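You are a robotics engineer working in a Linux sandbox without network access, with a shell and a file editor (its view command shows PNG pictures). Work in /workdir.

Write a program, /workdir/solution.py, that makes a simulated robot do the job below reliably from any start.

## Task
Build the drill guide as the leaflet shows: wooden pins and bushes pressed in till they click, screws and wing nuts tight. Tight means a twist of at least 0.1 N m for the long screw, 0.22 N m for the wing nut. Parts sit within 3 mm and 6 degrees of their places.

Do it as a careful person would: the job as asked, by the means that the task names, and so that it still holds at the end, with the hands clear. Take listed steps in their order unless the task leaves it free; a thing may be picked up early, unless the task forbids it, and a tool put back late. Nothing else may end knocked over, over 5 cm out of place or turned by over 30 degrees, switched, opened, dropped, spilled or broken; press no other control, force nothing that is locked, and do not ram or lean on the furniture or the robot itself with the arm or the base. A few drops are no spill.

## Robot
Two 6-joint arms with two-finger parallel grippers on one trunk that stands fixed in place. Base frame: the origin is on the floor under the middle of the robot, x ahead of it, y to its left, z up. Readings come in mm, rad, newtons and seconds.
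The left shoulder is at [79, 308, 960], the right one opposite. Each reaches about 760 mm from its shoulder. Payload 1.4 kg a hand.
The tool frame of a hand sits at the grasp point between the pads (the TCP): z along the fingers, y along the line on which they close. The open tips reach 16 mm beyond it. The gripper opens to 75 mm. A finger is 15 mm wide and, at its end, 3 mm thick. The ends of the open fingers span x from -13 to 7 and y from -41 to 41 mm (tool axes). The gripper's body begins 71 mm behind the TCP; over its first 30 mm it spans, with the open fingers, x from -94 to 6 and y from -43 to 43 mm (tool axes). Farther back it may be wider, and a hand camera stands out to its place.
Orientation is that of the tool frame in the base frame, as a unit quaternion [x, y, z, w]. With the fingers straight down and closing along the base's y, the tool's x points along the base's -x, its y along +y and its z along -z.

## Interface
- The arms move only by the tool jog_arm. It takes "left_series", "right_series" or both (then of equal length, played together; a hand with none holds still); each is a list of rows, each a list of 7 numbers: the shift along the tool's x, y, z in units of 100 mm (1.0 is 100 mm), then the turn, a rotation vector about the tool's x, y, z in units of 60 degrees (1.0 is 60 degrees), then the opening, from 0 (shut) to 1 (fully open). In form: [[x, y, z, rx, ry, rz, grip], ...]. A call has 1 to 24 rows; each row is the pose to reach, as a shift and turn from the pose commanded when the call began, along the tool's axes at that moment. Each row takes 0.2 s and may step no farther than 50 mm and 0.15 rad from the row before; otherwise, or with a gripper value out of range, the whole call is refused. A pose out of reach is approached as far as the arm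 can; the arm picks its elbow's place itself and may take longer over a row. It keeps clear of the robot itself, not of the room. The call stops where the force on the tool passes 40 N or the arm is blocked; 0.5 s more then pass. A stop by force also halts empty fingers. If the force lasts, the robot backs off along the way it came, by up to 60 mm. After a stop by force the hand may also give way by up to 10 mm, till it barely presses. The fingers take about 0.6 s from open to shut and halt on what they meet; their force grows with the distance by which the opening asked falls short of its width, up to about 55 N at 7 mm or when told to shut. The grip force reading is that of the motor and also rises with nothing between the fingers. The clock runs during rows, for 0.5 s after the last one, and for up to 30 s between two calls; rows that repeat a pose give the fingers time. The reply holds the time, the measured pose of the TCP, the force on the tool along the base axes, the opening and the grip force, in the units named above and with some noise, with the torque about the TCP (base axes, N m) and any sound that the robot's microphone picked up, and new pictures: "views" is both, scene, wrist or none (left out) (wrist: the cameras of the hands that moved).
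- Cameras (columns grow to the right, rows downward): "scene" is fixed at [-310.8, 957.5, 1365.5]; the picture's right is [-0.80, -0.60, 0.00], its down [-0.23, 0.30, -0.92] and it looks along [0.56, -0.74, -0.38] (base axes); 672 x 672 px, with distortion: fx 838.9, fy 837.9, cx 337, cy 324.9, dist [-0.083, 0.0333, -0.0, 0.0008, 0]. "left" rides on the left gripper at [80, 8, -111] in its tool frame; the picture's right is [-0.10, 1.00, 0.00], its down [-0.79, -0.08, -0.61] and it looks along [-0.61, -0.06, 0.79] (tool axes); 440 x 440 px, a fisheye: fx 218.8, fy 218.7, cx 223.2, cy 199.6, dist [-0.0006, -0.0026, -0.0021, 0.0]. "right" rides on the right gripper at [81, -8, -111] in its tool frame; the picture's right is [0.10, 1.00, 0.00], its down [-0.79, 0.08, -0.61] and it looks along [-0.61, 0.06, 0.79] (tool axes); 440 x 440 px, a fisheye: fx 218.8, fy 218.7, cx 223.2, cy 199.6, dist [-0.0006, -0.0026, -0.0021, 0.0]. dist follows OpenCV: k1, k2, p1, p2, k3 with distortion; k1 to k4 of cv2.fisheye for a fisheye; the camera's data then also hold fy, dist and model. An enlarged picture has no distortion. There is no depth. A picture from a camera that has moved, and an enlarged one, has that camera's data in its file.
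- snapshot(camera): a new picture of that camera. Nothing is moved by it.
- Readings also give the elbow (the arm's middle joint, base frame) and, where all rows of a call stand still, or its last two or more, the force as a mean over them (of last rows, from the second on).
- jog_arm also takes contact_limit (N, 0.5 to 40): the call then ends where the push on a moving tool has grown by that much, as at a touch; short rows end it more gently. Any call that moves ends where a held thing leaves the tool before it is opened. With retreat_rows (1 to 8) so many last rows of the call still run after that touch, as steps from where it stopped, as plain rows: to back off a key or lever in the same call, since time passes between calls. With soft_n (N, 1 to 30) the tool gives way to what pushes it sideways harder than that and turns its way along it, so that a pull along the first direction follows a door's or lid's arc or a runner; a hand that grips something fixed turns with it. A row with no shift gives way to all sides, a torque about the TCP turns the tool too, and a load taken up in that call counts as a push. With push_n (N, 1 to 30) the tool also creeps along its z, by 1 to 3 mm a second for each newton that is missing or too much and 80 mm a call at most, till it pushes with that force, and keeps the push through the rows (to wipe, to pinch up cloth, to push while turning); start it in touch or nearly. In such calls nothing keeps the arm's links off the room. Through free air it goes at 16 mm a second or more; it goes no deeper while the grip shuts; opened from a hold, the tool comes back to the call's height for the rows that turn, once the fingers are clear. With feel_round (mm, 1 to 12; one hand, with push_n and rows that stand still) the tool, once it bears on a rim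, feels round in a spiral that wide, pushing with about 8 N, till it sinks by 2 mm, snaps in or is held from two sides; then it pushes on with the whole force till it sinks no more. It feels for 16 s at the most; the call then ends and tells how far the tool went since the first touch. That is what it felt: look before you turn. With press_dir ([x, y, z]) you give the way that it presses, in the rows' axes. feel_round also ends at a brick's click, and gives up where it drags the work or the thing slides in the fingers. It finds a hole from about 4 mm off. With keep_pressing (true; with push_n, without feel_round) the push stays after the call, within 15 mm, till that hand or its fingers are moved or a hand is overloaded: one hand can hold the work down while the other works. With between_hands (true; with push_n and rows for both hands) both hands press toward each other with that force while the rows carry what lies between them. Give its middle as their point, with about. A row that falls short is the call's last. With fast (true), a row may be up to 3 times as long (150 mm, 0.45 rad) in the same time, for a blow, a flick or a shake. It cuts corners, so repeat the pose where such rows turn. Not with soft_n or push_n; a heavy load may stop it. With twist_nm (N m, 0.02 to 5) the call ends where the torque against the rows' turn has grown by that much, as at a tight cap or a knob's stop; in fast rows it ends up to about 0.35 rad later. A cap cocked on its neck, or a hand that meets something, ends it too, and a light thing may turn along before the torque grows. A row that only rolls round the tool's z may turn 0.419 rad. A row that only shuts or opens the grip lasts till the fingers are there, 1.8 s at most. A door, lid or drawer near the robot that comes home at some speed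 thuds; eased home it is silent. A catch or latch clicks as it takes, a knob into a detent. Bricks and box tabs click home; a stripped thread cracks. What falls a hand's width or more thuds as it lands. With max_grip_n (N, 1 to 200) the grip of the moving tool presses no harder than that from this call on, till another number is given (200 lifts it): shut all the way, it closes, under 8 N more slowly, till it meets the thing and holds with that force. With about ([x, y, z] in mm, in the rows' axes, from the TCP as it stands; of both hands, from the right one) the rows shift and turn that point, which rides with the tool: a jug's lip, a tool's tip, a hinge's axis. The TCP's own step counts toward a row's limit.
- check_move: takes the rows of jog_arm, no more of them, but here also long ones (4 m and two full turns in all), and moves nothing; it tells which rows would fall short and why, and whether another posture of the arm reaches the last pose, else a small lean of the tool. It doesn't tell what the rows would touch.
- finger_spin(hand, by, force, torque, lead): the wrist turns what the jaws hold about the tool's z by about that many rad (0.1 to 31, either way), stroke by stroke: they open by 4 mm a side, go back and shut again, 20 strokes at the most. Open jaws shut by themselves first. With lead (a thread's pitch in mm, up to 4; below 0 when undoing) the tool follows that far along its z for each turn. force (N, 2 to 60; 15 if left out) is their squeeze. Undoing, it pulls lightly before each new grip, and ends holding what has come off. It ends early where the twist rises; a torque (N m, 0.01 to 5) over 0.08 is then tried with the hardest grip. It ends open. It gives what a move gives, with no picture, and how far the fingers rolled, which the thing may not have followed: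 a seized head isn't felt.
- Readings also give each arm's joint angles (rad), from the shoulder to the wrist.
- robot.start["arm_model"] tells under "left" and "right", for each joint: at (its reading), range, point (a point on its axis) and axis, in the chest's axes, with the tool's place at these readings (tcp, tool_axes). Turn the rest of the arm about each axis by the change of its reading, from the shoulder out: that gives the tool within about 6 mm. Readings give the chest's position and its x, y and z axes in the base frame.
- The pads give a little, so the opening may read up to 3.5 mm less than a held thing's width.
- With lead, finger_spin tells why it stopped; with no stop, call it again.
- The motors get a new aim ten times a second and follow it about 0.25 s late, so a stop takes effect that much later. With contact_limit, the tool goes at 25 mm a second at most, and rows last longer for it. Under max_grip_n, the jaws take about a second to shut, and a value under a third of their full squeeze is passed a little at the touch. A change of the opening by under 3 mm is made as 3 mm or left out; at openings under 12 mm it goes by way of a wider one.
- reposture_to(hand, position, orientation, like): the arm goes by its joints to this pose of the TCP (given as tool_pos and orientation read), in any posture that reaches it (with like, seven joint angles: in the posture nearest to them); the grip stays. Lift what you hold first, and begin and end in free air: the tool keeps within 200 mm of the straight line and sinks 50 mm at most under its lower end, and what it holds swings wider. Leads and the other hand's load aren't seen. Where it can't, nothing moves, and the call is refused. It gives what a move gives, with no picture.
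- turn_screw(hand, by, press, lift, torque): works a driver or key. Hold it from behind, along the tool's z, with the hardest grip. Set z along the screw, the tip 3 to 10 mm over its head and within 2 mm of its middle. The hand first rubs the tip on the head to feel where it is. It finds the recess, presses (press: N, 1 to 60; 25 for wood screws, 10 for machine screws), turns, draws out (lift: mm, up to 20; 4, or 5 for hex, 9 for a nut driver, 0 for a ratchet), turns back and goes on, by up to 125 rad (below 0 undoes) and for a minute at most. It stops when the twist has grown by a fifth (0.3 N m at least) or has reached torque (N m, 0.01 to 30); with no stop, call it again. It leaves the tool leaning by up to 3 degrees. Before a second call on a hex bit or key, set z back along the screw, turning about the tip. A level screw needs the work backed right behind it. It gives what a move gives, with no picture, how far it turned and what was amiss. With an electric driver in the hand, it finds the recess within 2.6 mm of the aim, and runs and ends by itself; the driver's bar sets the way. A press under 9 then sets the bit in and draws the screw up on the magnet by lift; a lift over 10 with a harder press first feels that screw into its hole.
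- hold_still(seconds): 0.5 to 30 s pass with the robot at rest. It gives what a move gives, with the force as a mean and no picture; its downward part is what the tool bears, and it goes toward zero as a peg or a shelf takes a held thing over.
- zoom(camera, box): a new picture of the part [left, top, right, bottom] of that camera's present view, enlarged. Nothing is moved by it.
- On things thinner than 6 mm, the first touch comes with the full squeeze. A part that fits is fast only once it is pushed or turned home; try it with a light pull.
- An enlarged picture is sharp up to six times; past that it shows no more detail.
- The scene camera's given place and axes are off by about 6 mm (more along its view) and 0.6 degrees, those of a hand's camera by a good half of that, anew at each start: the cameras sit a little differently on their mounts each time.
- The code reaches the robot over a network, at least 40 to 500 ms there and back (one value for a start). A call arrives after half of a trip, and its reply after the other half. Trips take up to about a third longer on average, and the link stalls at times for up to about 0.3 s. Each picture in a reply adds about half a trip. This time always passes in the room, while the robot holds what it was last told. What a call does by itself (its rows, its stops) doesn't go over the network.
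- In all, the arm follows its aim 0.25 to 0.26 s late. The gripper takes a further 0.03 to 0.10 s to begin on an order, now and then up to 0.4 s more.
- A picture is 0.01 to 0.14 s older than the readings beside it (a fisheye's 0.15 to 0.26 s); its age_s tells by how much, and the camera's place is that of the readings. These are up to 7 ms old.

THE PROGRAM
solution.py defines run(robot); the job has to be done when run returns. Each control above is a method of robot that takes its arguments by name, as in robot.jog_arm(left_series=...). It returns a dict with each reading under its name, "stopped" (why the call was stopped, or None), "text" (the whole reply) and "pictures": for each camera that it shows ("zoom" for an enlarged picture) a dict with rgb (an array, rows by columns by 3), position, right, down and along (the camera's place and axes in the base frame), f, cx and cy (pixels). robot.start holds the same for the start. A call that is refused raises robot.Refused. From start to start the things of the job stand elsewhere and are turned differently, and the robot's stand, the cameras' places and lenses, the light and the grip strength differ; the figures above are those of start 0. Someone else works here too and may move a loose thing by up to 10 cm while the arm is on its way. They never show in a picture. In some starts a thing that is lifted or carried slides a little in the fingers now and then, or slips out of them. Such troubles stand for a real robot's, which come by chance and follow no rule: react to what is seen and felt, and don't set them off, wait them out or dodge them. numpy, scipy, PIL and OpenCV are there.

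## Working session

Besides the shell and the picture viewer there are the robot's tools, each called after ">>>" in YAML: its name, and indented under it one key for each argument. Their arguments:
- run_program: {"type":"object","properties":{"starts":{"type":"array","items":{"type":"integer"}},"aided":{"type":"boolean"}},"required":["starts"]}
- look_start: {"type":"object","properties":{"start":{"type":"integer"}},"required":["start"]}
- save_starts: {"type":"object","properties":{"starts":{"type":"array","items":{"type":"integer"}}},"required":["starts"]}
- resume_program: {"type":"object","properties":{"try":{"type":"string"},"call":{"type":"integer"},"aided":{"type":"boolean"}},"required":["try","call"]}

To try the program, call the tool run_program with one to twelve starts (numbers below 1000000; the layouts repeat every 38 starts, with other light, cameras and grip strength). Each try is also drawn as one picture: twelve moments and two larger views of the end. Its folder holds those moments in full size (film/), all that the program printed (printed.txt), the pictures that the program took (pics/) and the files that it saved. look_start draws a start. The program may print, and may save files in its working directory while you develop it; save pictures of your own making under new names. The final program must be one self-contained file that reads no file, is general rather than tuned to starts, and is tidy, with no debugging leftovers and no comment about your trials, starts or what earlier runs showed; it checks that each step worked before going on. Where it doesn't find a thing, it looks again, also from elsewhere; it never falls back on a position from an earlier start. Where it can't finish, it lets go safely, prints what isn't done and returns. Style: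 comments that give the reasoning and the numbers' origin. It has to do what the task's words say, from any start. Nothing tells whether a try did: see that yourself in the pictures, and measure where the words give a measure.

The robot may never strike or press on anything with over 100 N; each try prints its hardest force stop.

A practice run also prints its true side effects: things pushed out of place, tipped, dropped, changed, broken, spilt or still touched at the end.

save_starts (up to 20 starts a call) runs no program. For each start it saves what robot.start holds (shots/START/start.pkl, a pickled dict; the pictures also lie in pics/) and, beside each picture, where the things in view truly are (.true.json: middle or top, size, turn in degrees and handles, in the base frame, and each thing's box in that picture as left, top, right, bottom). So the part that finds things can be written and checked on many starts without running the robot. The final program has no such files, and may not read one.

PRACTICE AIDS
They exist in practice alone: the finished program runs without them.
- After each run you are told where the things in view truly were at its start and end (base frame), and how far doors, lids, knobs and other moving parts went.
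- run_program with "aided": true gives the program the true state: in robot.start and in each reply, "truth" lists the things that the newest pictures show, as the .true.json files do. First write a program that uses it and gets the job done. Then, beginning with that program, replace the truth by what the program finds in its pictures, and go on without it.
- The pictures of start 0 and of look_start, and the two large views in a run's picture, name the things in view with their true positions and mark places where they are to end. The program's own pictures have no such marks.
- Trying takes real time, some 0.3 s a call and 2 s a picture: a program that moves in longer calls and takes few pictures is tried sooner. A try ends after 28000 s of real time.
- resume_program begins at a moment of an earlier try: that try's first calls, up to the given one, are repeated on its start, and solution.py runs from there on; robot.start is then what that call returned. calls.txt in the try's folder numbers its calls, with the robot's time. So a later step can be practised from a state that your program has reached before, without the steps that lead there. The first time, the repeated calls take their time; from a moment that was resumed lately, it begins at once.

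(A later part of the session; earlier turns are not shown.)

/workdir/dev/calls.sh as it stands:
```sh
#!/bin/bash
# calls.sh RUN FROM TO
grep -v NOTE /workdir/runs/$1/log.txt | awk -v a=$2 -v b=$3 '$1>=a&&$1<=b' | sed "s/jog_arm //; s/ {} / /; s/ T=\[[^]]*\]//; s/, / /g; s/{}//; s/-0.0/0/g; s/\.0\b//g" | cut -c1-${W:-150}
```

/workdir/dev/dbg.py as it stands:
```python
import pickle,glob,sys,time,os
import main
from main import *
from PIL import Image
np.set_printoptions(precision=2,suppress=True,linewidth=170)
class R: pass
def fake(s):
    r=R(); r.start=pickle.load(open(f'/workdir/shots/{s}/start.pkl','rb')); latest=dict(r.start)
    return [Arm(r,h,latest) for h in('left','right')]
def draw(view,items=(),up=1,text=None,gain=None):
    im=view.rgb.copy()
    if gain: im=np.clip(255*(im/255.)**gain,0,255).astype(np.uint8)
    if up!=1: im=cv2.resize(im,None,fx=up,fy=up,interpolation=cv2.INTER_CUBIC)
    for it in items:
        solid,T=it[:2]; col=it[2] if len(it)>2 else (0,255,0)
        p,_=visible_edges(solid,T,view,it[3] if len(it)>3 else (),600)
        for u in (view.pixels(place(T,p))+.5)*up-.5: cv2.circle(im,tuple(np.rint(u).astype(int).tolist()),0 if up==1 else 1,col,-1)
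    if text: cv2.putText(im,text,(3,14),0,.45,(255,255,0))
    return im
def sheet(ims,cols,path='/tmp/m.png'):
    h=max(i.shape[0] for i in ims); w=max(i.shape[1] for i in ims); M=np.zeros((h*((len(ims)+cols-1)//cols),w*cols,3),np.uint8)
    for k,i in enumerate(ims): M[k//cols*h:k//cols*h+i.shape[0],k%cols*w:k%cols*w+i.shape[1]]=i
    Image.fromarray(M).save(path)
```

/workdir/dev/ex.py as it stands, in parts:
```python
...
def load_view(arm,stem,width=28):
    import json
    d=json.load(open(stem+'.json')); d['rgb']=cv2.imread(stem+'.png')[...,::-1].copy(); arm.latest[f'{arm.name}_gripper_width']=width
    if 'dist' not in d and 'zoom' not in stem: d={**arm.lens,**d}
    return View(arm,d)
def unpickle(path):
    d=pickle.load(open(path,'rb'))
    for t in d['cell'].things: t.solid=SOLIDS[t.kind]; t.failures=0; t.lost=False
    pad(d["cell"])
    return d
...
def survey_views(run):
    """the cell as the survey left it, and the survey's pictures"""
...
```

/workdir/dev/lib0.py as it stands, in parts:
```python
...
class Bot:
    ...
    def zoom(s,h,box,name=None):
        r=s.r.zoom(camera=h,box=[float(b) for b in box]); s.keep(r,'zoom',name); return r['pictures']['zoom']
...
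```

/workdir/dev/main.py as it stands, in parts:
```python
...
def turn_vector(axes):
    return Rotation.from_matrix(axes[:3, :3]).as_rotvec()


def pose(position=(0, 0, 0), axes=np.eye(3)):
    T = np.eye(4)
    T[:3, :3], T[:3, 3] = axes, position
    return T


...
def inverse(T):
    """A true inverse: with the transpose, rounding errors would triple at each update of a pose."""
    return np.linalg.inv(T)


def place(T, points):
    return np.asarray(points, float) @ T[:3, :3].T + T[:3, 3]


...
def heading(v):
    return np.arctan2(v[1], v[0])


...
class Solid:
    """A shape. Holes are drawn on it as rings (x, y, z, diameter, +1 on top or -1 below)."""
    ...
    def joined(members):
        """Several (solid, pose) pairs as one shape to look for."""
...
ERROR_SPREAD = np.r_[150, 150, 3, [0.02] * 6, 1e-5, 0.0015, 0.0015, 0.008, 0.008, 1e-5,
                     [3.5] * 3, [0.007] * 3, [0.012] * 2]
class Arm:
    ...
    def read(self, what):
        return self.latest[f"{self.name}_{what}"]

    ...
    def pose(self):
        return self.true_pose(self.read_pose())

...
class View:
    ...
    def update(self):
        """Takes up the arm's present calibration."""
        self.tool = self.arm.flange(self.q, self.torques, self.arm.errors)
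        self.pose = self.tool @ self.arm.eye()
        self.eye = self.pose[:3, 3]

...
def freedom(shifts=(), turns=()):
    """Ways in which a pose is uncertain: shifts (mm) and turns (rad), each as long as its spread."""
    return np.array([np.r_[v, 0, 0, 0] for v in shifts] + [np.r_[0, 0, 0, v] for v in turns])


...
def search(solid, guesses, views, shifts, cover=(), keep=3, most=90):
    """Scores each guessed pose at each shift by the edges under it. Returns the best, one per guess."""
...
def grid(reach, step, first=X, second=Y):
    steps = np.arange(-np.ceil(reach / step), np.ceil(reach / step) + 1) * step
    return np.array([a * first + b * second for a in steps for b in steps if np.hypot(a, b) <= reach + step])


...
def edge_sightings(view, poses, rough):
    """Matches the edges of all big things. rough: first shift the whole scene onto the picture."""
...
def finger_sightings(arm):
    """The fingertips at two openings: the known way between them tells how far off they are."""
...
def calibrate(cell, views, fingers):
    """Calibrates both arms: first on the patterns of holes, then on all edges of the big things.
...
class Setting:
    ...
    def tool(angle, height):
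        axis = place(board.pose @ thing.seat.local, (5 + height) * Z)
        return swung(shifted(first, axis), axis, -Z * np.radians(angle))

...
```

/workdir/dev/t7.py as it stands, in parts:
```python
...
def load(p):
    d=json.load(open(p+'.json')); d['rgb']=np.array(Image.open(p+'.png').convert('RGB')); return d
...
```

```bash
cd /workdir; sed -n 1,75p src/40_views.py; for s in 1 3 6 7 8 9 10 11 12 13 15 19; do echo -n "s$s "; grep -h "calibrated" runs/074_start$s/log.txt | head -1; done; grep -n -m12 -A1 "zoom" runs/074_start15/log.txt | cut -c1-200 | head -20
```

```text
# ======================================================================================
# Pictures
# ======================================================================================

def camera_pose(picture):
    axes = np.c_[picture["right"], picture["down"], picture["along"]]
    return pose(picture["position"], Rotation.from_matrix(axes).as_matrix())


def bent(lens, angle):
    return angle * (1 + sum(k * angle ** (2 * i + 2) for i, k in enumerate(lens["dist"])))


def centre_of(lens):
    """cx and cy count from the picture's corner, arrays from the middle of the first pixel."""
    return np.array([lens["cx"], lens["cy"]]) - 0.5


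def project(lens, points):
    """Pixels of points given in the camera's frame."""
    if lens.get("model") == "fisheye":
        off_axis = np.maximum(np.hypot(points[:, 0], points[:, 1]), 1e-9)
        scale = bent(lens, np.arctan2(off_axis, points[:, 2])) / off_axis
    else:
        scale = 1 / np.maximum(points[:, 2], 1e-3)
    return points[:, :2] * scale[:, None] * (lens["f"], lens.get("fy", lens["f"])) + centre_of(lens)


class View:
    """A picture of a hand camera, with the camera's true pose."""

    def __init__(self, arm, picture):
        self.arm, self.lens, self.rgb = arm, picture, picture["rgb"]
        self.q = joints_for(shifted(camera_pose(picture), -arm.foot) @ inverse(arm.mount))
        self.torques = weight_torques(self.q)
        self.opening, self.field = arm.width(), None
        self.hand = [faces_of(piece) for piece in finger_pieces(self.opening) + HAND_PIECES]
        self.update()

    def update(self):
        """Takes up the arm's present calibration."""
        self.tool = self.arm.flange(self.q, self.torques, self.arm.errors)
        self.pose = self.tool @ self.arm.eye()
        self.eye = self.pose[:3, 3]

    def pixels(self, points):
        return project(self.lens, place(inverse(self.pose), points))

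    def rays(self, pixels):
        lens = self.lens
        flat = (pixels - centre_of(lens)) / (lens["f"], lens.get("fy", lens["f"]))
        radius = angle = np.linalg.norm(flat, axis=1)
        if lens.get("model") == "fisheye":
            for _ in range(3):
                angle = angle + radius - bent(lens, angle)
        else:
            angle = np.arctan(radius)
        return np.c_[unit(flat) * np.sin(angle)[:, None], np.cos(angle)] @ self.pose[:3, :3].T

    def on_plane(self, pixels, z):
        rays = self.rays(pixels)
        return self.eye + rays * ((z - self.eye[2]) / np.minimum(rays[:, 2], -1e-3))[:, None]

    def scale(self, point):
        """Pixels per mm at a point."""
        return self.lens["f"] / np.linalg.norm(point - self.eye, axis=-1)

    def shows(self, points, margin=1.0, border=4):
        """Which points lie in the picture and are not behind the hand itself (mm of margin)."""
        pixels = self.pixels(points)
        seen = ((pixels > border) & (pixels < np.array(self.rgb.shape[1::-1]) - 1 - border)).all(1)
        seen &= unit(points - self.eye) @ self.pose[:3, 2] > 0.5  # the fisheye's rim is black
        if margin is not None:
            back = inverse(self.tool)
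            seen[seen] = ~screened(place(back, points[seen]), place(back, self.eye), self.hand, -margin)
s1   NOTE [81] calibrated 0.48 [102.8   1.2  -1.4] [110.3   2.3  -2.2]
s3   NOTE [86] calibrated 0.46 [  1.5 -97.5  -0.1] [   9.5 -100.4   -3.1]
s6   NOTE [81] calibrated 0.42 [91.8 -3.1  0.4] [106.5  -5.7  -2.1]
s7   NOTE [89] calibrated 0.48 [-0.7 50.3 -1. ] [11.2 53.  -6.4]
s8   NOTE [87] calibrated 0.43 [  4.4 -51.4  -3.6] [ 17.6 -49.3  -6.4]
s9   NOTE [88] calibrated 0.42 [-8.8 49.2 -2.5] [ 3.1 51.  -3.6]
s10   NOTE [87] calibrated 0.46 [34.1 54.5 -4.9] [44.  49.4 -1.6]
s11   NOTE [85] calibrated 0.37 [  51.1 -100.4   -2.6] [  41.4 -102.4   -0.8]
s12   NOTE [87] calibrated 0.59 [ -51.3 -105.2   -5.5] [ -39.3 -101.6   -3.7]
s13   NOTE [85] calibrated 0.44 [-94.8 -98.4 -10.5] [-111.1 -100.    -7.7]
s15   NOTE [80] calibrated 0.42 [128.5 -48.1  -6.2] [109.7 -50.3  -2.6]
s19   NOTE [74] calibrated 0.36 [ 88.3 -98.5  -2.5] [  91.6 -104.1   -0.2]
37:37 zoom l
38-38 jog_arm l n=3 [0.0, 0.0, 0.0, 0.0, 0.0, 0.0, 45.0] {} -> t=76.8 p=[407.0, -5.4, 855.3] F=[-1.4, 1.7, 0.2] T=[0.02, 0.0, -0.02] w=45.5/0.1 {"left joints allow a turn about the tool's z of": [2.26
39:39 zoom l
40-40 jog_arm l n=3 [0.0, 0.0, 0.0, 0.0, 0.0, 0.0, 75.0] {} -> t=78.8 p=[406.9, -5.6, 855.3] F=[-1.3, 1.5, 0.2] T=[0.02, -0.02, -0.01] w=75.0/0.0 {"left joints allow a turn about the tool's z of": [2.
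41:41 zoom l
42-42 jog_arm l n=24 [202.5, 274.5, -184.4, -4.8, 13.5, -21.7, 75.0] {} -> t=85.0 p=[316.3, 350.3, 973.8] F=[2.0, 0.6, 1.8] T=[-0.05, 0.0, -0.06] w=75.0/0.0 {"left joints allow a turn about the tool's
--
76:76 zoom r
77-77 jog_arm r n=3 [0.0, 0.0, 0.0, 0.0, 0.0, 0.0, 45.0] {} -> t=157.2 p=[407.2, -116.6, 848.4] F=[-1.1, 0.2, -1.1] T=[0.0, -0.03, 0.0] w=45.2/0.1 {"right joints allow a turn about the tool's z of": [
78:78 zoom r
79-79 jog_arm r n=3 [0.0, 0.0, 0.0, 0.0, 0.0, 0.0, 75.0] {} -> t=159.3 p=[407.6, -116.6, 848.5] F=[0.9, 0.9, -0.7] T=[-0.03, 0.01, -0.01] w=75.0/0.1 {"right joints allow a turn about the tool's z of":
80:80 zoom r
81-  NOTE [80] calibrated 0.42 [128.5 -48.1  -6.2] [109.7 -50.3  -2.6]
--
85:83 zoom r
86-  NOTE [83] look washer 0.80 [-1.  -0.4  0. ] 0.00 #0
--
99:92 zoom r
100-  NOTE [92] in hand washer 0.71 [ 0.4 -0.1  1. ] [ 0.1 -0.  -0.2] #1
--
```

```bash
cd /workdir; ls runs/074_start15 | grep -v '^n[0-9]' ; ls shots/15 shots/15/pics; python - <<'E'
import json,glob,pickle
for s in (0,1,3,11,13,15,19):
    d=pickle.load(open(f'shots/{s}/start.pkl','rb'))
    T=[]
    for f in glob.glob(f'shots/{s}/**/*.true.json',recursive=True):
        j=json.load(open(f)); j=j if isinstance(j,list) else j.get('things',j)
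        T+=list(j) if isinstance(j,list) else [j]
    out={}
    for t in T:
        n=t.get('name','')
        if any(k in n for k in('washer','pin','board','driver')): out[n]=t.get('middle') or t.get('top')
    print(s,d['chest position'],d['chest axes'],out)
E
```

```text
calls.txt
film
film.png
log.txt
pics
printed.txt
s-1.pk
s0.pk
s1.pk
s10.pk
s11.pk
s13.pk
s14.pk
s15.pk
s16.pk
s17.pk
s2.pk
s3.pk
s4.pk
s5.pk
s6.pk
s7.pk
s8.pk
solution.py
shots/15:
pics
start.pkl

shots/15/pics:
000_left.json
000_left.png
000_left.true.json
000_right.json
000_right.png
000_right.true.json
000_scene.json
000_scene.png
000_scene.true.json
0 [-0.0, -0.2, 960.0] [[1.0, 0.0, 0.0], [0.0, 1.0, 0.0], [0.0, 0.0, 1.0]] {'wide washer': None, 'index pin': None, 'locating pin': None}
1 [-0.1, 0.1, 960.2] [[1.0, 0.0004, 0.0], [-0.0004, 1.0, 0.0], [0.0, 0.0, 1.0]] {'wide washer': None, 'index pin': None, 'locating pin': None}
3 [-0.2, -0.1, 960.1] [[1.0, 0.0, 0.0], [0.0, 1.0, 0.0], [0.0, 0.0, 1.0]] {'wide washer': None, 'index pin': None, 'locating pin': None}
11 [0.1, -0.1, 960.1] [[1.0, 0.0, 0.0], [0.0, 1.0, 0.0], [0.0, 0.0, 1.0]] {'wide washer': None, 'index pin': None, 'locating pin': None}
13 [0.1, -0.1, 959.9] [[1.0, 0.0, 0.0], [0.0, 1.0, 0.0], [0.0, 0.0, 1.0]] {'wide washer': None, 'index pin': None, 'locating pin': None}
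15 [-0.1, -0.0, 959.9] [[1.0, 0.0, 0.0], [0.0, 1.0, 0.0], [0.0, 0.0, 1.0]] {'wide washer': None, 'index pin': None, 'locating pin': None}
19 [0.1, 0.1, 960.1] [[1.0, 0.0, 0.0], [0.0, 1.0, 0.0], [0.0, 0.0, 1.0]] {'wide washer': None, 'index pin': None, 'locating pin': None}
```

```bash
cd /workdir; python - <<'E'
import json,glob,pickle
j=json.load(open('shots/15/pics/000_scene.true.json')); print(str(j)[:600])
for s in (0,1,3,11,13,15,19):
    j=json.load(open(f'shots/{s}/pics/000_scene.true.json')); j=j if isinstance(j,list) else j.get('things',j)
    print(s,[(t['name'][:6],[v for k,v in t.items() if k.startswith(('middle','top'))][0]) for t in j if any(k in t.get('name','') for k in('washer','locating','driver'))])
E
```

```text
{'time_s': 0.0, 'things': [{'name': 'guide fence', 'centre': [355.0, -62.0, 752.0], 'size': [360.0, 30.0, 20.0], 'yaw': -90.0, 'tilt': 0, 'foot_top_z': [742.0, 762.0], 'box': [304, 229, 455, 361]}, {'name': 'bush plate', 'centre': [273.0, -30.0, 748.0], 'size': [228.0, 50.0, 12.0], 'yaw': 94.0, 'tilt': 0, 'foot_top_z': [742.0, 754.0], 'box': [385, 284, 458, 383]}, {'name': 'stop block', 'centre': [264.0, -307.0, 752.0], 'size': [36.0, 49.0, 20.0], 'yaw': 116.0, 'tilt': 0, 'foot_top_z': [742.0, 762.0], 'box': [494, 229, 526, 256]}, {'name': 'wide washer', 'centre': [375.0, -312.0, 753.0], 'sizeTraceback (most recent call last):
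  File "<stdin>", line 5, in <module>
IndexError: list index out of range
```

```bash
cd /workdir; python - <<'E'
import json,glob,pickle
for s in (0,1,3,6,11,13,15,19):
    j=json.load(open(f'shots/{s}/pics/000_scene.true.json'))['things']
    print(s,[(t['name'][:6],t.get('centre'),t.get('yaw')) for t in j if any(k in t.get('name','') for k in('washer','locating','driver'))])
E
cat > /tmp/cal.py <<'E'
import sys,glob,re; sys.path.insert(0,'/workdir/dev')
from ex import *
import main
np.set_printoptions(precision=2)
def fingers_of(run,cell):
    d='/workdir/runs/'+run
    fs=sorted(glob.glob(d+'/pics/*zoom.png'),key=lambda f:int(os.path.basename(f).split('_')[0]))[:6]
    L=open(d+'/log.txt').read().split('\n'); ws=[]
    for i,l in enumerate(L):
        if re.match(r'\d+ zoom',l): ws.append(float(re.search(r' w=([\d.]+)',L[i-1]).group(1)))
    out=[]
    for a,k in ((cell.left,0),(cell.right,3)):
        seq=iter(range(k,k+3)); cur={}
        def grip(o,seq=seq,cur=cur): cur['i']=next(seq); return ws[cur['i']]
        def close_up(p,m,a=a,cur=cur): return load_view(a,fs[cur['i']][:-4],ws[cur['i']])
        a.grip=grip; a.close_up=close_up
        out+=finger_sightings(a)
    return out
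def recal(run):
    cell,views=survey_views(run)
    old=[a.errors.copy() for a in cell.arms]
    for a in cell.arms: a.errors=np.r_[old[0][:2],np.zeros(len(ERROR_SPREAD)-2)]
    fingers=fingers_of(run,cell)
    for v in views: v.update()
    poses=calibrate(cell,views,fingers)
    return cell,views,fingers,poses,old
if __name__=='__main__':
  for run in sys.argv[1:]:
    t=time.time(); cell,views,fingers,poses,old=recal(run)
    print(run,time.time()-t,{k:(T[:2,3].round(1).tolist(),round(np.degrees(heading(T[:3,0])),1)) for k,T in poses.items()})
    for a,o in zip(cell.arms,old):
        e=a.errors; print(' ',a.name[0],'foot',e[:3],'zero',np.degrees(e[3:9]),'sag',e[9:15]*1000,'cam',e[15:18],np.degrees(e[18:21]),'tilt',np.degrees(e[21:23]))
E
OMP_NUM_THREADS=1 python /tmp/cal.py 074_start15 074_start13 074_start11 > /tmp/a.txt & OMP_NUM_THREADS=1 python /tmp/cal.py 074_start1 074_start10 074_start6; wait; cat /tmp/a.txt
```

```text
0 [('wide w', [475.0, -362.0, 753.0], -90.0), ('wide w', [475.0, -422.0, 753.0], -90.0), ('locati', [525.0, 288.0, 764.0], -90.0)]
1 [('wide w', [375.0, -362.0, 753.0], -90.0), ('wide w', [375.0, -422.0, 753.0], -90.0), ('locati', [425.0, 288.0, 764.0], -90.0)]
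3 [('wide w', [475.0, -262.0, 753.0], -90.0), ('wide w', [475.0, -322.0, 753.0], -90.0), ('locati', [525.0, 388.0, 764.0], -90.0)]
6 [('wide w', [375.0, -362.0, 753.0], -90.0), ('wide w', [375.0, -422.0, 753.0], -90.0), ('locati', [425.0, 288.0, 764.0], -90.0)]
11 [('wide w', [425.0, -262.0, 753.0], -90.0), ('wide w', [425.0, -322.0, 753.0], -90.0), ('locati', [475.0, 388.0, 764.0], -90.0)]
13 [('wide w', [575.0, -262.0, 753.0], -90.0), ('wide w', [575.0, -322.0, 753.0], -90.0), ('locati', [625.0, 388.0, 764.0], -90.0)]
15 [('wide w', [375.0, -312.0, 753.0], -90.0), ('wide w', [375.0, -372.0, 753.0], -90.0), ('locati', [425.0, 338.0, 764.0], -90.0)]
19 [('wide w', [375.0, -262.0, 753.0], -90.0), ('wide w', [375.0, -322.0, 753.0], -90.0), ('locati', [425.0, 388.0, 764.0], -90.0)]Traceback (most recent call last):
  File "/tmp/cal.py", line 29, in <module>
    t=time.time(); cell,views,fingers,poses,old=recal(run)
                                                ~~~~~^^^^^
  File "/tmp/cal.py", line 23, in recal
    fingers=fingers_of(run,cell)
  File "/tmp/cal.py", line 10, in fingers_of
    if re.match(r'\d+ zoom',l): ws.append(float(re.search(r' w=([\d.]+)',L[i-1]).group(1)))
                                                ^^^^^^^^^^^^^^^^^^^^^^^^^^^^^^^^^^^^^^
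AttributeError: 'NoneType' object has no attribute 'group'
Traceback (most recent call last):
  File "/tmp/cal.py", line 29, in <module>
    t=time.time(); cell,views,fingers,poses,old=recal(run)
                                                ~~~~~^^^^^
  File "/tmp/cal.py", line 23, in recal
    fingers=fingers_of(run,cell)
  File "/tmp/cal.py", line 10, in fingers_of
    if re.match(r'\d+ zoom',l): ws.append(float(re.search(r' w=([\d.]+)',L[i-1]).group(1)))
                                                ^^^^^^^^^^^^^^^^^^^^^^^^^^^^^^^^^^^^^^
AttributeError: 'NoneType' object has no attribute 'group'
```

```bash
cd /workdir; sed -i "s/if re.match(r'\\\\d+ zoom',l): ws/if len(ws)<6 and re.match(r'\\\\d+ zoom',l): ws/" /tmp/cal.py; grep -n "zoom'" /tmp/cal.py
OMP_NUM_THREADS=1 python /tmp/cal.py 074_start15 074_start13 074_start11 074_start3 > /tmp/a.txt & OMP_NUM_THREADS=1 python /tmp/cal.py 074_start1 074_start10 074_start6 074_start19; wait; cat /tmp/a.txt
```

```text
10:        if len(ws)<6 and re.match(r'\d+ zoom',l): ws.append(float(re.search(r' w=([\d.]+)',L[i-1]).group(1)))
[] calibrated 0.48 [102.83   1.16  -1.41] [110.31   2.38  -2.14]
074_start1 20.79918146133423 {'plate': ([384.6, -112.3], np.float64(-0.0)), 'board': ([569.7, -112.3], np.float64(-0.2)), 'fence': ([454.8, -112.0], np.float64(-0.2))}
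  l foot [102.83   1.16  -1.41] zero [-0.32 -1.37  0.68 -0.62  0.48 -1.44] sag [ 0.    1.87  2.38  8.78 15.03 -0.  ] cam [ 1.34 -3.27 -1.06] [ 0.07 -0.52  0.08] tilt [-0.08 -0.67]
  r foot [110.31   2.38  -2.14] zero [-0.09 -1.07  1.11  1.93 -0.71 -1.13] sag [ 0.    2.   -1.5  13.09 16.5  -0.  ] cam [ 3.34 -3.   -2.47] [ 0.24 -0.4  -0.13] tilt [-0.15 -0.6 ]
[] calibrated 0.46 [34.21 54.51 -4.96] [44.01 49.39 -1.6 ]
074_start10 23.384265661239624 {'plate': ([384.5, -112.6], np.float64(-0.1)), 'board': ([569.6, -112.5], np.float64(-0.3)), 'fence': ([454.7, -112.5], np.float64(-0.2))}
  l foot [34.21 54.51 -4.96] zero [-0.19 -1.53  0.39 -3.8  -0.34 -4.44] sag [ 0.    1.95  0.55  9.12  4.86 -0.  ] cam [ 1.65 -1.28 -3.35] [ 0.31 -0.07 -0.39] tilt [-0.08 -0.72]
  r foot [44.01 49.39 -1.6 ] zero [-0.09 -2.04  1.56 -2.41 -0.26  0.68] sag [ 0.    2.41 -1.26  8.11 10.96  0.  ] cam [ 1.83 -0.02  1.8 ] [ 0.19 -0.36  0.3 ] tilt [ 0.15 -0.44]
[] calibrated 0.41 [91.82 -3.13  0.36] [106.49  -5.76  -2.02]
074_start6 21.754157066345215 {'plate': ([354.5, -92.9], np.float64(-0.3)), 'board': ([569.7, -112.0], np.float64(-0.2)), 'fence': ([470.7, -139.0], np.float64(1.6))}
  l foot [91.82 -3.13  0.36] zero [-0.59  0.24  0.36 -2.85  2.51  0.06] sag [ 0.    1.33  2.26  8.77 19.57 -0.  ] cam [ 1.35  1.42 -3.84] [ 0.37  0.19 -0.17] tilt [-0.4  -1.63]
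  r foot [106.49  -5.76  -2.02] zero [-0.34 -0.51  0.76  1.04  1.4   5.19] sag [ 0.    1.78 -1.03  9.87 15.1  -0.  ] cam [-2.65 -4.72  0.01] [ 0.2   0.1  -0.21] tilt [-0.04 -0.8 ]
[] calibrated 0.36 [ 88.35 -98.53  -2.68] [  91.64 -104.07   -0.16]
074_start19 20.247745513916016 {'plate': ([354.0, -303.8], np.float64(178.0)), 'board': ([569.9, -112.1], np.float64(-0.1)), 'fence': ([454.9, -112.1], np.float64(-0.1))}
  l foot [ 88.35 -98.53  -2.68] zero [ 0.1  -1.88  0.12 -2.5  -1.03  0.56] sag [ 0.    1.52  0.39  9.05 10.14 -0.  ] cam [ 5.01 -0.19  6.4 ] [ 0.14  0.17 -0.2 ] tilt [0.31 0.11]
  r foot [  91.64 -104.07   -0.16] zero [-0.17 -0.23  0.87 -2.15  0.42  3.54] sag [ 0.    2.07 -2.65  8.65  8.76  0.  ] cam [-0.63  0.3  -5.29] [ 0.4  -0.6  -0.03] tilt [ 0.2  -0.91]
[] calibrated 0.42 [128.49 -48.05  -6.15] [109.73 -50.26  -2.59]
074_start15 20.632315158843994 {'plate': ([372.7, -80.3], np.float64(-176.4)), 'board': ([569.7, -112.2], np.float64(-0.1)), 'fence': ([454.6, -112.0], np.float64(-0.1))}
  l foot [128.49 -48.05  -6.15] zero [-0.24 -2.62  1.87  4.99 -0.41 -2.69] sag [ 0.    2.9   0.49 10.36  6.15  0.  ] cam [-1.92  2.65  4.79] [ 0.39  0.2  -0.29] tilt [ 0.22 -0.44]
  r foot [109.73 -50.26  -2.59] zero [ 0.34 -1.08  1.42  1.41 -1.25  0.74] sag [ 0.    1.77 -1.22 12.14  2.49 -0.  ] cam [ 0.63 -0.91  4.94] [ 0.11 -0.16  0.58] tilt [ 0.04 -0.63]
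[] calibrated 0.44 [-94.82 -98.39 -10.51] [-111.13  -99.96   -7.66]
074_start13 23.346084117889404 {'plate': ([384.6, -112.4], np.float64(0.0)), 'board': ([569.8, -112.4], np.float64(-0.2)), 'fence': ([454.7, -112.3], np.float64(-0.1))}
  l foot [-94.82 -98.39 -10.51] zero [-0.29 -2.09  0.5   1.09  0.51 -2.28] sag [ 0.    2.14  2.21  6.54  2.08 -0.  ] cam [ 3.15 -0.29  3.58] [ 0.06 -0.32 -0.15] tilt [ 0.06 -1.12]
  r foot [-111.13  -99.96   -7.66] zero [ 0.01 -2.44  0.53 -2.66  0.03 -0.39] sag [ 0.    2.08  1.61  3.59 14.79 -0.  ] cam [-2.29  3.29 -0.8 ] [ 0.16 -0.7   0.2 ] tilt [ 0.22 -0.56]
[] calibrated 0.37 [  51.05 -100.41   -2.58] [  41.38 -102.37   -0.74]
074_start11 23.149306058883667 {'plate': ([384.8, -112.1], np.float64(-0.0)), 'board': ([569.9, -112.4], np.float64(-0.1)), 'fence': ([467.0, -127.2], np.float64(-1.7))}
  l foot [  51.05 -100.41   -2.58] zero [ 0.07 -0.39  0.22 -0.15 -0.14  0.38] sag [ 0.    1.24  1.53  8.94  7.67 -0.  ] cam [-2.09 -0.41  0.21] [ 0.41 -0.22 -0.16] tilt [ 0.1  -1.06]
  r foot [  41.38 -102.37   -0.74] zero [-0.41 -0.18  0.34 -2.02  0.74  2.77] sag [ 0.    1.41 -0.64  7.03 11.67  0.  ] cam [ 2.85 -1.54 -6.61] [-0.42 -0.21 -0.29] tilt [ 0.18 -0.92]
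[] calibrated 0.46 [  1.55 -97.44  -0.08] [   9.53 -100.42   -3.13]
074_start3 23.244139432907104 {'plate': ([384.7, -112.1], np.float64(-0.0)), 'board': ([569.7, -112.3], np.float64(-0.1)), 'fence': ([448.6, -136.3], np.float64(1.8))}
  l foot [  1.55 -97.44  -0.08] zero [ 0.52 -0.5   0.81 -0.62 -1.92 -0.5 ] sag [ 0.    1.25  0.82 10.33  8.53 -0.  ] cam [ 2.41  0.34 -0.96] [-0.05 -0.29 -0.3 ] tilt [ 0.24 -0.95]
  r foot [   9.53 -100.42   -3.13] zero [ 0.1  -0.13  1.13  1.94 -0.45 -0.87] sag [ 0.    1.59 -1.96 14.49  6.13 -0.  ] cam [-0.14  0.88 -8.54] [0.28 0.03 0.19] tilt [ 0.3  -1.23]
```

```bash
cd /workdir; grep -n "NOTE" runs/074_start15/log.txt | grep -E " (work|seek|pulled|DONE|TROUBLE) " | sed 's/.*NOTE //' | cut -c1-110 | head -90
```

```text
[115] work pin 0.86 [ 5.9 -4.1  0. ] -0.60 #5
[125] work pin 0.95 [3.9 0.3 0. ] -0.61 #7
[134] work pin 0.95 [1.3 0.4 0. ] -0.61 #9
[142] work pin 0.93 [-0.2 -0.1  0. ] -0.65 #11
[149] work pin 0.94 [ 0.2 -0.3  0. ] -0.67 #13
[157] work pin 0.95 [-0.2  0.2  0. ] -0.65 #15
[165] work pin 0.94 [-0. -1.  0.] -0.69 #17
[179] work pin 0.59 [-0.5 -5.7  0. ] -0.43 #19
[184] work pin 0.23 [-5.7 -2.4  0. ] -0.51 #21
[205] work pin 0.21 [-5.9 -2.4  0. ] -0.10 #24
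[205] TROUBLE the pin is not home
[207] work pin 0.28 [4.2 6.6 0. ] 0.02 #26
[209] work pin 0.33 [6.3 1.4 0. ] -0.12 #28
[211] work pin 0.24 [-0.9 10.9  0. ] 0.09 #30
[211] TROUBLE the pin is not in its seat
[225] seek 0.64 0.14 [-9.9 10.3  0.1] 0.20 #32
[227] work pin 0.54 [-0.8  1.3  0. ] 0.24 #33
[232] work pin 0.86 [10.4 -6.7  0. ] -0.83 #35
[237] work pin 0.21 [-5.7 -7.8  0. ] -1.10 #37
[261] work pin 0.24 [-1.   6.5  0. ] -0.80 #40
[261] TROUBLE the pin is not home
[263] work pin 0.45 [4.9 7.5 0. ] 0.00 #42
[265] work pin 0.63 [-7.   5.7  0. ] -0.82 #44
[270] work pin 0.47 [ 0.  -1.2  0. ] -1.21 #46
[290] work pin 0.71 [0.9 1.5 0. ] -0.28 #49
[290] TROUBLE the pin is not home
[295] work pin 0.87 [-4.8  0.6  0. ] 0.24 #51
[300] work pin 0.90 [ 3.6 -2.6  0. ] -0.42 #53
[315] work pin 0.61 [ 1.6 -0.4  0. ] -0.49 #56
[315] DONE 0 pin t=597 cpu=69
[333] work pin 0.70 [ 0.4 -0.3  0. ] -0.70 #60
[342] work pin 0.94 [1.8 3.2 0. ] -0.57 #62
[359] work pin 0.80 [ 0.  -2.6  0. ] 0.40 #64
[359] DONE 1 pin t=667 cpu=72
[375] work fence 0.84 [-4.9  1.   0. ] -0.13 #68
[387] work fence 0.83 [-0.6  2.5  0. ] 0.00 #70
[398] work fence 0.83 [-0.1  0.   0. ] -0.02 #72
[419] work fence 0.76 [ 0.8 -1.6  0. ] -0.06 #74
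[419] DONE 2 fence t=762 cpu=74
[437] work plate 0.73 [ 0.  -1.9  0. ] -0.57 #78
[450] work plate 0.67 [-5.4 -0.   0. ] -0.98 #80
[470] work plate 0.81 [ 1.1 -2.   0. ] -1.30 #82
[470] DONE 3 plate t=838 cpu=75
[506] work screw 0.87 [ 0.5 -0.6  0. ] -1.19 #88
[518] work screw 0.97 [-0.1 -0.   0. ] -1.14 #90
[537] work screw 0.96 [-0.7  0.4  0. ] -1.01 #92
[542] work screw 0.92 [ 4.8 -2.6  0. ] -1.34 #94
[544] work screw 0.28 [4.9 3.  0. ] -1.28 #96
[555] TROUBLE the screw is not home
[557] work screw 0.89 [ 1.7 -0.6  0. ] -1.43 #98
[559] work screw 0.30 [4.2 4.4 0. ] -1.23 #100
[571] TROUBLE the screw is not home
[573] work screw 0.86 [ 0.6 -0.2  0. ] -1.45 #102
[575] work screw 0.29 [4.3 9.2 0. ] -1.33 #104
[617] TROUBLE the screw is not home
[623] work screw 0.94 [ 4.1 -0.4  0. ] -2.39 #106
[625] work screw 0.89 [ 8.5 -0.3  0. ] -2.54 #108
[699] work screw 0.82 [-1.8  0.4  0. ] -1.77 #110
[699] DONE 4 screw t=1333 cpu=89
[736] work screw 0.59 [-4.4  1.6  0. ] -1.99 #116
[736] seek 0.73 0.37 [-9.3  1.  -0.7] -2.06 #117
[736] TROUBLE the board is not where it was seen
[760] work screw 0.79 [ 0.4 -0.8  0. ] -1.36 #122
[771] work screw 0.94 [0.4 0.  0. ] -1.35 #124
[779] work screw 0.95 [-0.3 -0.   0. ] -1.38 #126
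[789] work screw 0.95 [ 0.3 -0.2  0. ] -1.36 #128
[802] work screw 0.78 [-1.5  0.4  0. ] -1.21 #130
[805] work screw 0.93 [1.3 1.8 0. ] -1.44 #132
[918] work screw 0.91 [1.1 1.  0. ] -0.83 #134
[918] DONE 5 screw t=1823 cpu=103
[939] work blue bush 0.82 [ 7.  -4.9  0. ] -1.65 #139
[948] work blue bush 0.88 [ 1.8 -0.7 -0. ] -1.88 #141
[965] work blue bush 0.91 [ 1.6  0.5 -0. ] -1.62 #143
[965] DONE 6 blue bush t=1895 cpu=105
[980] work red bush 0.78 [-6.3  3.6  0. ] -0.72 #147
[988] work red bush 0.89 [0.  2.8 0. ] -0.07 #149
[1003] work red bush 0.86 [-0.5 -1.3  0. ] -0.31 #151
[1005] work red bush 0.94 [ 3.  -1.9  0. ] -1.05 #153
[1019] work red bush 0.91 [ 0.  -1.7  0. ] -1.18 #156
[1019] DONE 7 red bush t=1974 cpu=106
[1024] TROUBLE the blue bush is not where it was seen
[1034] TROUBLE no camera gets a view of the place [347.  63. 752.]
[1072] work blue bush 0.83 [-5.3  2.5  0. ] -1.13 #163
[1081] work blue bush 0.90 [-0.7  2.3  0. ] -1.10 #165
[1089] work blue bush 0.91 [-0.  -1.1  0. ] -1.09 #167
[1095] work blue bush 0.87 [ 0.4 -0.1  0. ] -1.19 #169
[1103] work blue bush 0.92 [ 0.  -0.7  0. ] -1.20 #171
[1111] work blue bush 0.91 [0.2 0.3 0. ] -1.23 #173
[1120] work blue bush 0.90 [ 0.1 -0.1  0. ] -1.25 #175
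[1135] work blue bush 0.91 [-0.4  0.9  0. ] -1.09 #177
```

```bash
cd /workdir; cat > /tmp/cal2.py <<'E'
import sys; sys.path.insert(0,'/tmp')
from cal import *
def resid(view,poses):
    solids = {"bench": (BENCH, np.eye(4)), **{name: (SOLIDS[name], T) for name, T in poses.items()}}
    scene = Solid.joined(solids.values()); p=view.tool[:3,3]-40*Z; scene.middle = p
    off = search(scene, [np.eye(4)], [view], grid(24, 2, *view.pose[:3, :2].T), most=400)[0]
    off,s = fit(scene, off, [view], freedom(6 * np.eye(3), 0.03 * np.eye(3)), 4)
    off,s = fit(scene, off, [view], freedom(6 * np.eye(3), 0.03 * np.eye(3)), 1.5)
    return place(off,p)-p,np.degrees(turn_vector(off)),s
if __name__=='__main__':
  for run in sys.argv[1:]:
    cell,views=survey_views(run); poses={t.kind:t.pose for t in cell.things if t.kind in SLABS}
    print(run)
    for v in views:
        d,r,s=resid(v,poses); print(v.arm.name[0],v.tool[:3,3].round(),np.degrees(v.q).round(),'tq',v.torques[1:5],'d',d.round(1),r.round(1),round(s,2))
E
OMP_NUM_THREADS=1 python /tmp/cal2.py 074_start15
```

```text
074_start15
l [428. 321. 852.] [16. 17. 25. 47. -0.  4.] tq [ 6.78  4.33 -0.13 -0.01] d [ 0.7 -1.  -1.8] [ 0.2 -0.5 -0. ] 0.66
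l [514. 330. 846.] [ 16.  17.  25.  27. -10.  26.] tq [7.3  4.88 0.42 0.03] d [ 0.5 -3.7 -0.1] [ 0.2 -0.3 -0.3] 0.62
l [460. 223. 835.] [ 18.  25.  30.  44. -26. -66.] tq [ 7.11  3.53 -0.28  0.37] d [ 0.1  0.1 -0.5] [-0.3 -0.1 -0. ] 0.66
l [454. 198. 868.] [-17.  10.  28.  51.  24. -90.] tq [ 6.08  4.63  0.02 -0.1 ] d [0.6 1.2 0.2] [-0.6  0.3 -0.1] 0.63
l [513. 200. 842.] [-9. 18. 24. 29.  2. -6.] tq [ 7.42  4.81  0.35 -0.01] d [0.1 0.6 0.1] [ 0.  -0.   0.1] 0.62
l [414. 177. 852.] [-16.  18.  24.  50.  -0.  -4.] tq [ 6.86  4.2  -0.24  0.02] d [-0.5 -1.4 -0.8] [ 0.  -0.1 -0.2] 0.68
l [480. 195. 822.] [  5.  10.  47.  10. -40.  59.] tq [5.66 4.21 0.51 0.25] d [-0.6 -0.7  1.4] [ 0.4 -0.2 -0.1] 0.41
l [454. 211. 881.] [-30.  20.  23.  57.  22.  65.] tq [ 7.    4.16 -0.29 -0.34] d [-0.9  0.8 -0.5] [-0.1 -0.1 -0.3] 0.74
l [518.  79. 847.] [-28.  24.  14.  30.   2.  -4.] tq [ 8.48  5.02  0.41 -0.01] d [0.2 1.  0.2] [0.  0.  0.2] 0.58
l [413.  37. 849.] [-42.  24.  14.  45.   1. -14.] tq [8.07 4.63 0.02 0.03] d [ 0.4 -0.4  0.2] [-0.1 -0.  -0.1] 0.71
l [447. -13. 834.] [-59.  52. -19.  71.  19.  51.] tq [10.99  4.35 -0.44 -0.29] d [-0.7  0.1 -0.1] [-0.  -0.4 -0.3] 0.7
l [457.  52. 863.] [-30.  13.  26.  30. -22.  48.] tq [6.93 5.03 0.46 0.11] d [-0.8  1.3  1. ] [ 0.  -0.5  0.2] 0.59
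l [480.  -4. 865.] [-41.  24.  10.  32.   1.  -3.] tq [ 8.65  5.23  0.47 -0.  ] d [-0.6 -0.1  0.2] [ 0.1 -0.2 -0. ] 0.65
l [567. -29. 822.] [-35.  35.   6.  12.  -3.   6.] tq [10.13  5.28  0.79  0.01] d [0.  1.7 0.1] [0.2 0.2 0.3] 0.66
r [ 408. -461.  852.] [-23.  17.  26.  48.  -0.  -8.] tq [ 6.71  4.31 -0.15  0.02] d [ 0.5 -1.1 -1.8] [-0.  -0.2 -0.1] 0.72
r [ 525. -452.  848.] [-17.  22.  19.  31.   5. -15.] tq [ 8.02  4.9   0.36 -0.01] d [-0.1  0.7 -0.1] [-0.1 -0.1 -0. ] 0.69
r [ 486. -413.  821.] [-12.   4.  60. -18.   2.  -2.] tq [ 4.75  4.21  0.96 -0.01] d [-1.3  0.5  0.1] [ 0.   0.1 -0.1] 0.66
r [ 521. -337.  849.] [ 2. 21. 19. 35.  2. -7.] tq [ 7.87  4.81  0.26 -0.  ] d [-0.1  0.1 -0.3] [ 0.  -0.1  0.1] 0.68
r [ 410. -328.  849.] [ 7. 13. 32. 46.  0. -8.] tq [ 6.06  4.22 -0.15  0.02] d [ 0.4 -0.3 -1.2] [-0.  -0.3  0.2] 0.73
r [ 454. -172.  881.] [ 40.  25.   7.  69. -28. 112.] tq [ 8.12  4.58 -0.23  0.14] d [-0.2 -1.8 -0. ] [ 0.2  0.  -0.1] 0.69
r [ 449. -150.  823.] [ 17.  21.  38.  23.  26. 109.] tq [ 6.82  3.86  0.25 -0.37] d [-0.1 -1.1  0.7] [ 0.4 -0.3 -0.1] 0.78
r [ 411. -203.  881.] [ 42.  26.   9.  66.  -9. -37.] tq [ 8.    4.26 -0.44  0.17] d [-0.2 -0.8 -0.5] [-0.1 -0.1  0.1] 0.72
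r [ 565. -200.  823.] [21. 25. 25.  6. -1.  0.] tq [8.43 4.85 0.74 0.01] d [-0.2 -1.5  0.6] [-0.1  0.3 -0.1] 0.7
r [ 537. -163.  862.] [ 30.  23.  16.  24. -12.  22.] tq [8.44 5.18 0.57 0.06] d [-0.1 -0.1  0.4] [-0.1  0.1 -0. ] 0.69
r [422. -95. 859.] [44. 30.  3. 52. -1. 15.] tq [ 9.02  4.77 -0.01 -0.02] d [0.1 0.2 0.1] [0.1 0.1 0.1] 0.76
r [461. -26. 867.] [49. 34. -5. 43. -8. 23.] tq [9.94 5.24 0.35 0.02] d [0.1 0.1 0.1] [-0.1  0.   0. ] 0.73
r [415.  54. 867.] [ 59.  53. -39.  65.  -1.   4.] tq [11.94  5.2   0.13 -0.  ] d [ 0.   0.5 -0.3] [-0.  0.  0.] 0.74
r [447. 178. 825.] [ 61.  61. -40.  33.   5.  -6.] tq [13.2   5.82  0.79 -0.03] d [-1.2 -0.1 -0.2] [-0.3  0.3 -0. ] 0.56
```

```bash
cd /workdir; cat > /tmp/cal3.py <<'E'
import sys; sys.path.insert(0,'/tmp')
from cal2 import *
run=sys.argv[1]; last=int(sys.argv[2])
cell=unpickle('/workdir/runs/'+run+'/s-1.pk')['cell']; poses={t.kind:t.pose for t in cell.things if t.kind=='board'}
d='/workdir/runs/'+run
fs=sorted(glob.glob(d+'/pics/*.png'),key=lambda f:int(os.path.basename(f).split('_')[0]))[3:]
L=[l for l in open(d+'/log.txt').read().split('\n') if re.match(r'\d+ (zoom|snapshot)',l)]
for f,l in zip(fs,L):
    n=int(l.split()[0])
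    if 82<n<last and 'snapshot' in l:
        v=load_view(cell.left if l.split()[2]=='l' else cell.right,f[:-4],20)
        dd,r,s=resid(v,poses); print(n,v.arm.name[0],v.tool[:3,3].round(),np.degrees(v.q).round(),'tq',v.torques[1:5],'d',dd.round(1),r.round(1),round(s,2))
E
OMP_NUM_THREADS=1 python /tmp/cal3.py 074_start15 470; W=200 dev/calls.sh 074_start15 110 126
```

```text
114 l [604. -59. 824.] [-35.  57. -38.  51. -17.  56.] tq [12.57  5.47  0.43  0.04] d [ 5.3 -3.4  1. ] [ 0.4 -0.8 -0.5] 0.61
213 r [586. -83. 852.] [ 32.  56. -41.  61.   2.  -1.] tq [12.29  5.28  0.21 -0.01] d [0.2 1.4 0.3] [-0.3  0.2 -0. ] 0.74
218 l [599.   2. 854.] [-31.  54. -38.  58.   0.   3.] tq [12.17  5.35  0.28 -0.01] d [ 5.9 -3.4  0.2] [ 0.2 -0.5 -0.2] 0.64
223 r [587. -84. 860.] [ 32.  55. -41.  61.   2.  -1.] tq [12.21  5.31  0.23 -0.01] d [-0.3  1.4 -0. ] [-0.2 -0.1 -0. ] 0.76
225 r [ 598. -149.  850.] [ 25.  52. -33.  59.   1.  -1.] tq [11.85  5.2   0.16 -0.01] d [ 0.8 -0.2 -0.1] [-0.1 -0.4 -0.1] 0.74
332 l [ 607. -163.  821.] [-47.  65. -48.  38.  17. -25.] tq [13.44  5.84  0.77 -0.08] d [ 1.8 -1.9  1.2] [ 0.7 -0.1  0.3] 0.52
364 r [ 457. -117.  787.] [ 39.  32.  18.  29.  13. -50.] tq [ 8.78  4.29  0.2  -0.01] d [-1.1  1.5 -2.4] [ 0.1 -0.8  0.2] 0.52
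375 r [ 574. -118.  828.] [ 30.  48. -20.  53.  14. -60.] tq [11.31  5.1   0.18 -0.01] d [-0.6 -0.4 -0.2] [-0.1 -0.8 -0. ] 0.65
387 r [ 569. -117.  824.] [ 30.  48. -20.  53.  14. -59.] tq [11.32  5.06  0.15 -0.01] d [-1.1  1.6 -0.4] [-0.3 -0.7  0.2] 0.59
398 r [ 568. -114.  824.] [ 30.  48. -19.  53.  14. -59.] tq [11.3   5.07  0.16 -0.01] d [-1.4  1.8  0.1] [-0.2 -0.9  0.2] 0.62
419 r [ 609. -115.  801.] [ 28.  61. -38.  60.  14. -61.] tq [12.49  5.13  0.12 -0.01] d [-0.1 -0.7 -0.3] [-0.3 -0.2  0.1] 0.52
423 r [374. -81. 783.] [ 58.  38.  11.  42.   0. -36.] tq [ 9.15  4.   -0.15  0.09] d [ 1.7  0.6 -4.3] [ 0.9 -0.2  0.9] 0.7
437 r [ 560. -114.  822.] [ 25.  42.  -7.  52.   4. 115.] tq [10.54  4.86  0.14 -0.17] d [-0.8  2.5 -0.2] [ 0.6 -0.8 -0.1] 0.59
450 r [ 561. -116.  823.] [ 25.  42.  -6.  51.   4. 115.] tq [10.47  4.87  0.16 -0.18] d [-7. -0. -2.] [ 1.1 -1.4 -1.1] 0.62
110 l n=3 [0 0 0 0 0 0 0] -> t=242.8 p=[424 295.3 795.6] F=[-0.1 0.1 1.1] w=8.6/36.3 {"left joints allow a turn about the tool's z of": [2.443 -1.745]}
111 l n=10 [-15.3 0.4 -29.3 0.1 -0.2 -0.3 0] -> t=245.5 p=[422.8 295.4 823.3] F=[1 1 -0.7] w=8.6/36.3 {"left joints allow a turn about the tool's z of": [2.443 -1.745]}
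112 l n=24 [-3.3 -179 -33.6 26.4 1.4 66.9 0] -> t=251.2 p=[452.5 120.2 861.2] F=[-1.1 2.3 -1.9] w=8.6/36.7 {"left joints allow a turn about the tool's z of": [1.396 -2.793]}
113 l n=16 [-131.1 -34.4 78.2 10.8 -5 31.5 0] -> t=255.3 p=[505 -25.7 837.3] F=[-5 3.7 -1.4] w=8.6/36.5 {"left joints allow a turn about the tool's z of": [1.047 -3.142]}
114 snapshot l
115 zoom l
116 l n=5 [-0.2 5.1 9.4 -0.1 -0.5 0.3 0] -> t=257.9 p=[510.3 -30.3 830.1] F=[-3.6 3.1 -0.6] w=8.6/36.5 {"left joints allow a turn about the tool's z of": [1.047 -3.142]}
117 l n=3 [-1.2 -1 0.5 0.2 -0.2 0 0] -> t=259.2 p=[510.1 -31.3 830.1] F=[0.7 0.3 0.3] w=8.6/35.6 {"left joints allow a turn about the tool's z of": [1.047 -3.142]}
118 l n=2 [0.9 -1 2.8 0.1 -0.1 0 0] -> t=260.4 p=[510 -32.2 828.9] F=[0.3 -0.2 0.7] w=8.6/36.2 {"left joints allow a turn about the tool's z of": [1.047 -3.142]}
119 l n=2 [1.4 -0.9 2.5 0.1 0.1 -0.1 0] -> t=261.5 p=[508.2 -31.4 824.8] F=[0 -1 -0.3] w=8.6/36.2 {"left joints allow a turn about the tool's z of": [1.047 -3.142]}
120 l n=2 [1 0.3 2.9 -0.1 -0.1 0.1 0] -> t=262.7 p=[508.5 -31.6 821.8] F=[-3.2 2.9 0.6] w=8.6/36.5 {"left joints allow a turn about the tool's z of": [1.047 -3.142]}
121 l n=2 [1.1 0.1 2.8 -0.1 0 0 0] -> t=263.8 p=[508.8 -31.7 820.7] F=[0.2 -0.3 2.2] w=8.6/35.9 {"left joints allow a turn about the tool's z of": [1.047 -3.142]}
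122 l n=2 [4.5 -3.7 3.8 0.8 0.7 -0.4 0] -> t=265 p=[508.5 -31.4 820.5] F=[-1.3 -0.3 1.8] w=8.6/36.4 {"left joints allow a turn about the tool's z of": [1.047 -3.142]}
123 l n=2 [0.9 0.2 2.9 -0.1 -0.1 0.1 0] -> t=266.1 p=[508.6 -31.6 820.2] F=[-2.8 2.5 2.6] w=8.6/36.4 {"left joints allow a turn about the tool's z of": [1.047 -3.142]}
124 l n=4 [-7.7 11.5 -15.2 -0.9 -0.2 0.2 0] -> t=267.7 p=[514.6 -32.6 826.5] F=[-3.6 2 -0.5] w=8.6/36.3 {"left joints allow a turn about the tool's z of": [1.047 -0.698]}
125 zoom l
126 l n=3 [0.8 3.3 0.1 -0.7 0 0.2 0] -> t=269.4 p=[517.4 -32.7 827.5] F=[0.1 -0.1 0.1] w=8.6/36.3 {"left joints allow a turn about the tool's z of": [1.047 -0.698]}
```

```bash
cd /workdir; cat > /tmp/cal4.py <<'E'
import sys; sys.path.insert(0,'/tmp')
from cal import *
for run in sys.argv[1:]:
    cell,views=survey_views(run); poses={t.kind:t.pose for t in cell.things if t.kind in SLABS}
    fingers=fingers_of(run,cell)
    S=[s for v in views for s in edge_sightings(v,poses,True)]
    d='/workdir/runs/'+run
    fs=sorted(glob.glob(d+'/pics/*.png'),key=lambda f:int(os.path.basename(f).split('_')[0]))[3:]
    A=open(d+'/log.txt').read().split('\n')
    L=[(i,l) for i,l in enumerate(A) if re.match(r'\d+ (zoom|snapshot)',l)]
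    first=[i for i,l in enumerate(A) if 'calibrated' in l][0]; stop=[i for i,l in enumerate(A) if 'NOTE' in l and ('pulled' in l or 'DONE 2' in l)][0]
    later=[]
    for f,(i,l) in zip(fs,L):
        if first<i<stop and 'snapshot' in l:
            v=load_view(cell.left if l.split()[2]=='l' else cell.right,f[:-4],20)
            scene = Solid.joined([(BENCH,np.eye(4)),(SOLIDS['board'],poses['board'])]); p=v.tool[:3,3]-30*Z; scene.middle = p
            off = search(scene, [np.eye(4)], [v], grid(24, 2, *v.pose[:3, :2].T), most=400)[0]
            off,s = fit(scene, off, [v], freedom(6 * np.eye(3), 0.03 * np.eye(3)), 4)
            off,s = fit(scene, off, [v], freedom(6 * np.eye(3), 0.03 * np.eye(3)), 1.5)
            if s>0.5: later.append((v,place(inverse(v.pose)@off,p),p))
    for v in views+[f[0] for f in fingers]+[l[0] for l in later]: v.field=None; v.rgb=None; v.lens={k:x for k,x in v.lens.items() if k!='rgb'}
    for a in cell.arms: del a.grip,a.close_up
    pickle.dump((cell,S,fingers,poses,later),open(f'/tmp/cal_{run}.pk','wb')); print(run,len(later))
E
OMP_NUM_THREADS=1 python /tmp/cal4.py 074_start15 074_start1 074_start6 074_start7 074_start8 > /tmp/a.txt & OMP_NUM_THREADS=1 python /tmp/cal4.py 074_start10 074_start11 074_start19 074_start3 074_start9 074_start13; wait; cat /tmp/a.txt
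```

```text
074_start10 1
074_start11 1
074_start19 1
074_start3 1
074_start9 1
074_start13 1
074_start15 11
074_start1 4
074_start6 3
074_start7 1
074_start8 1
```

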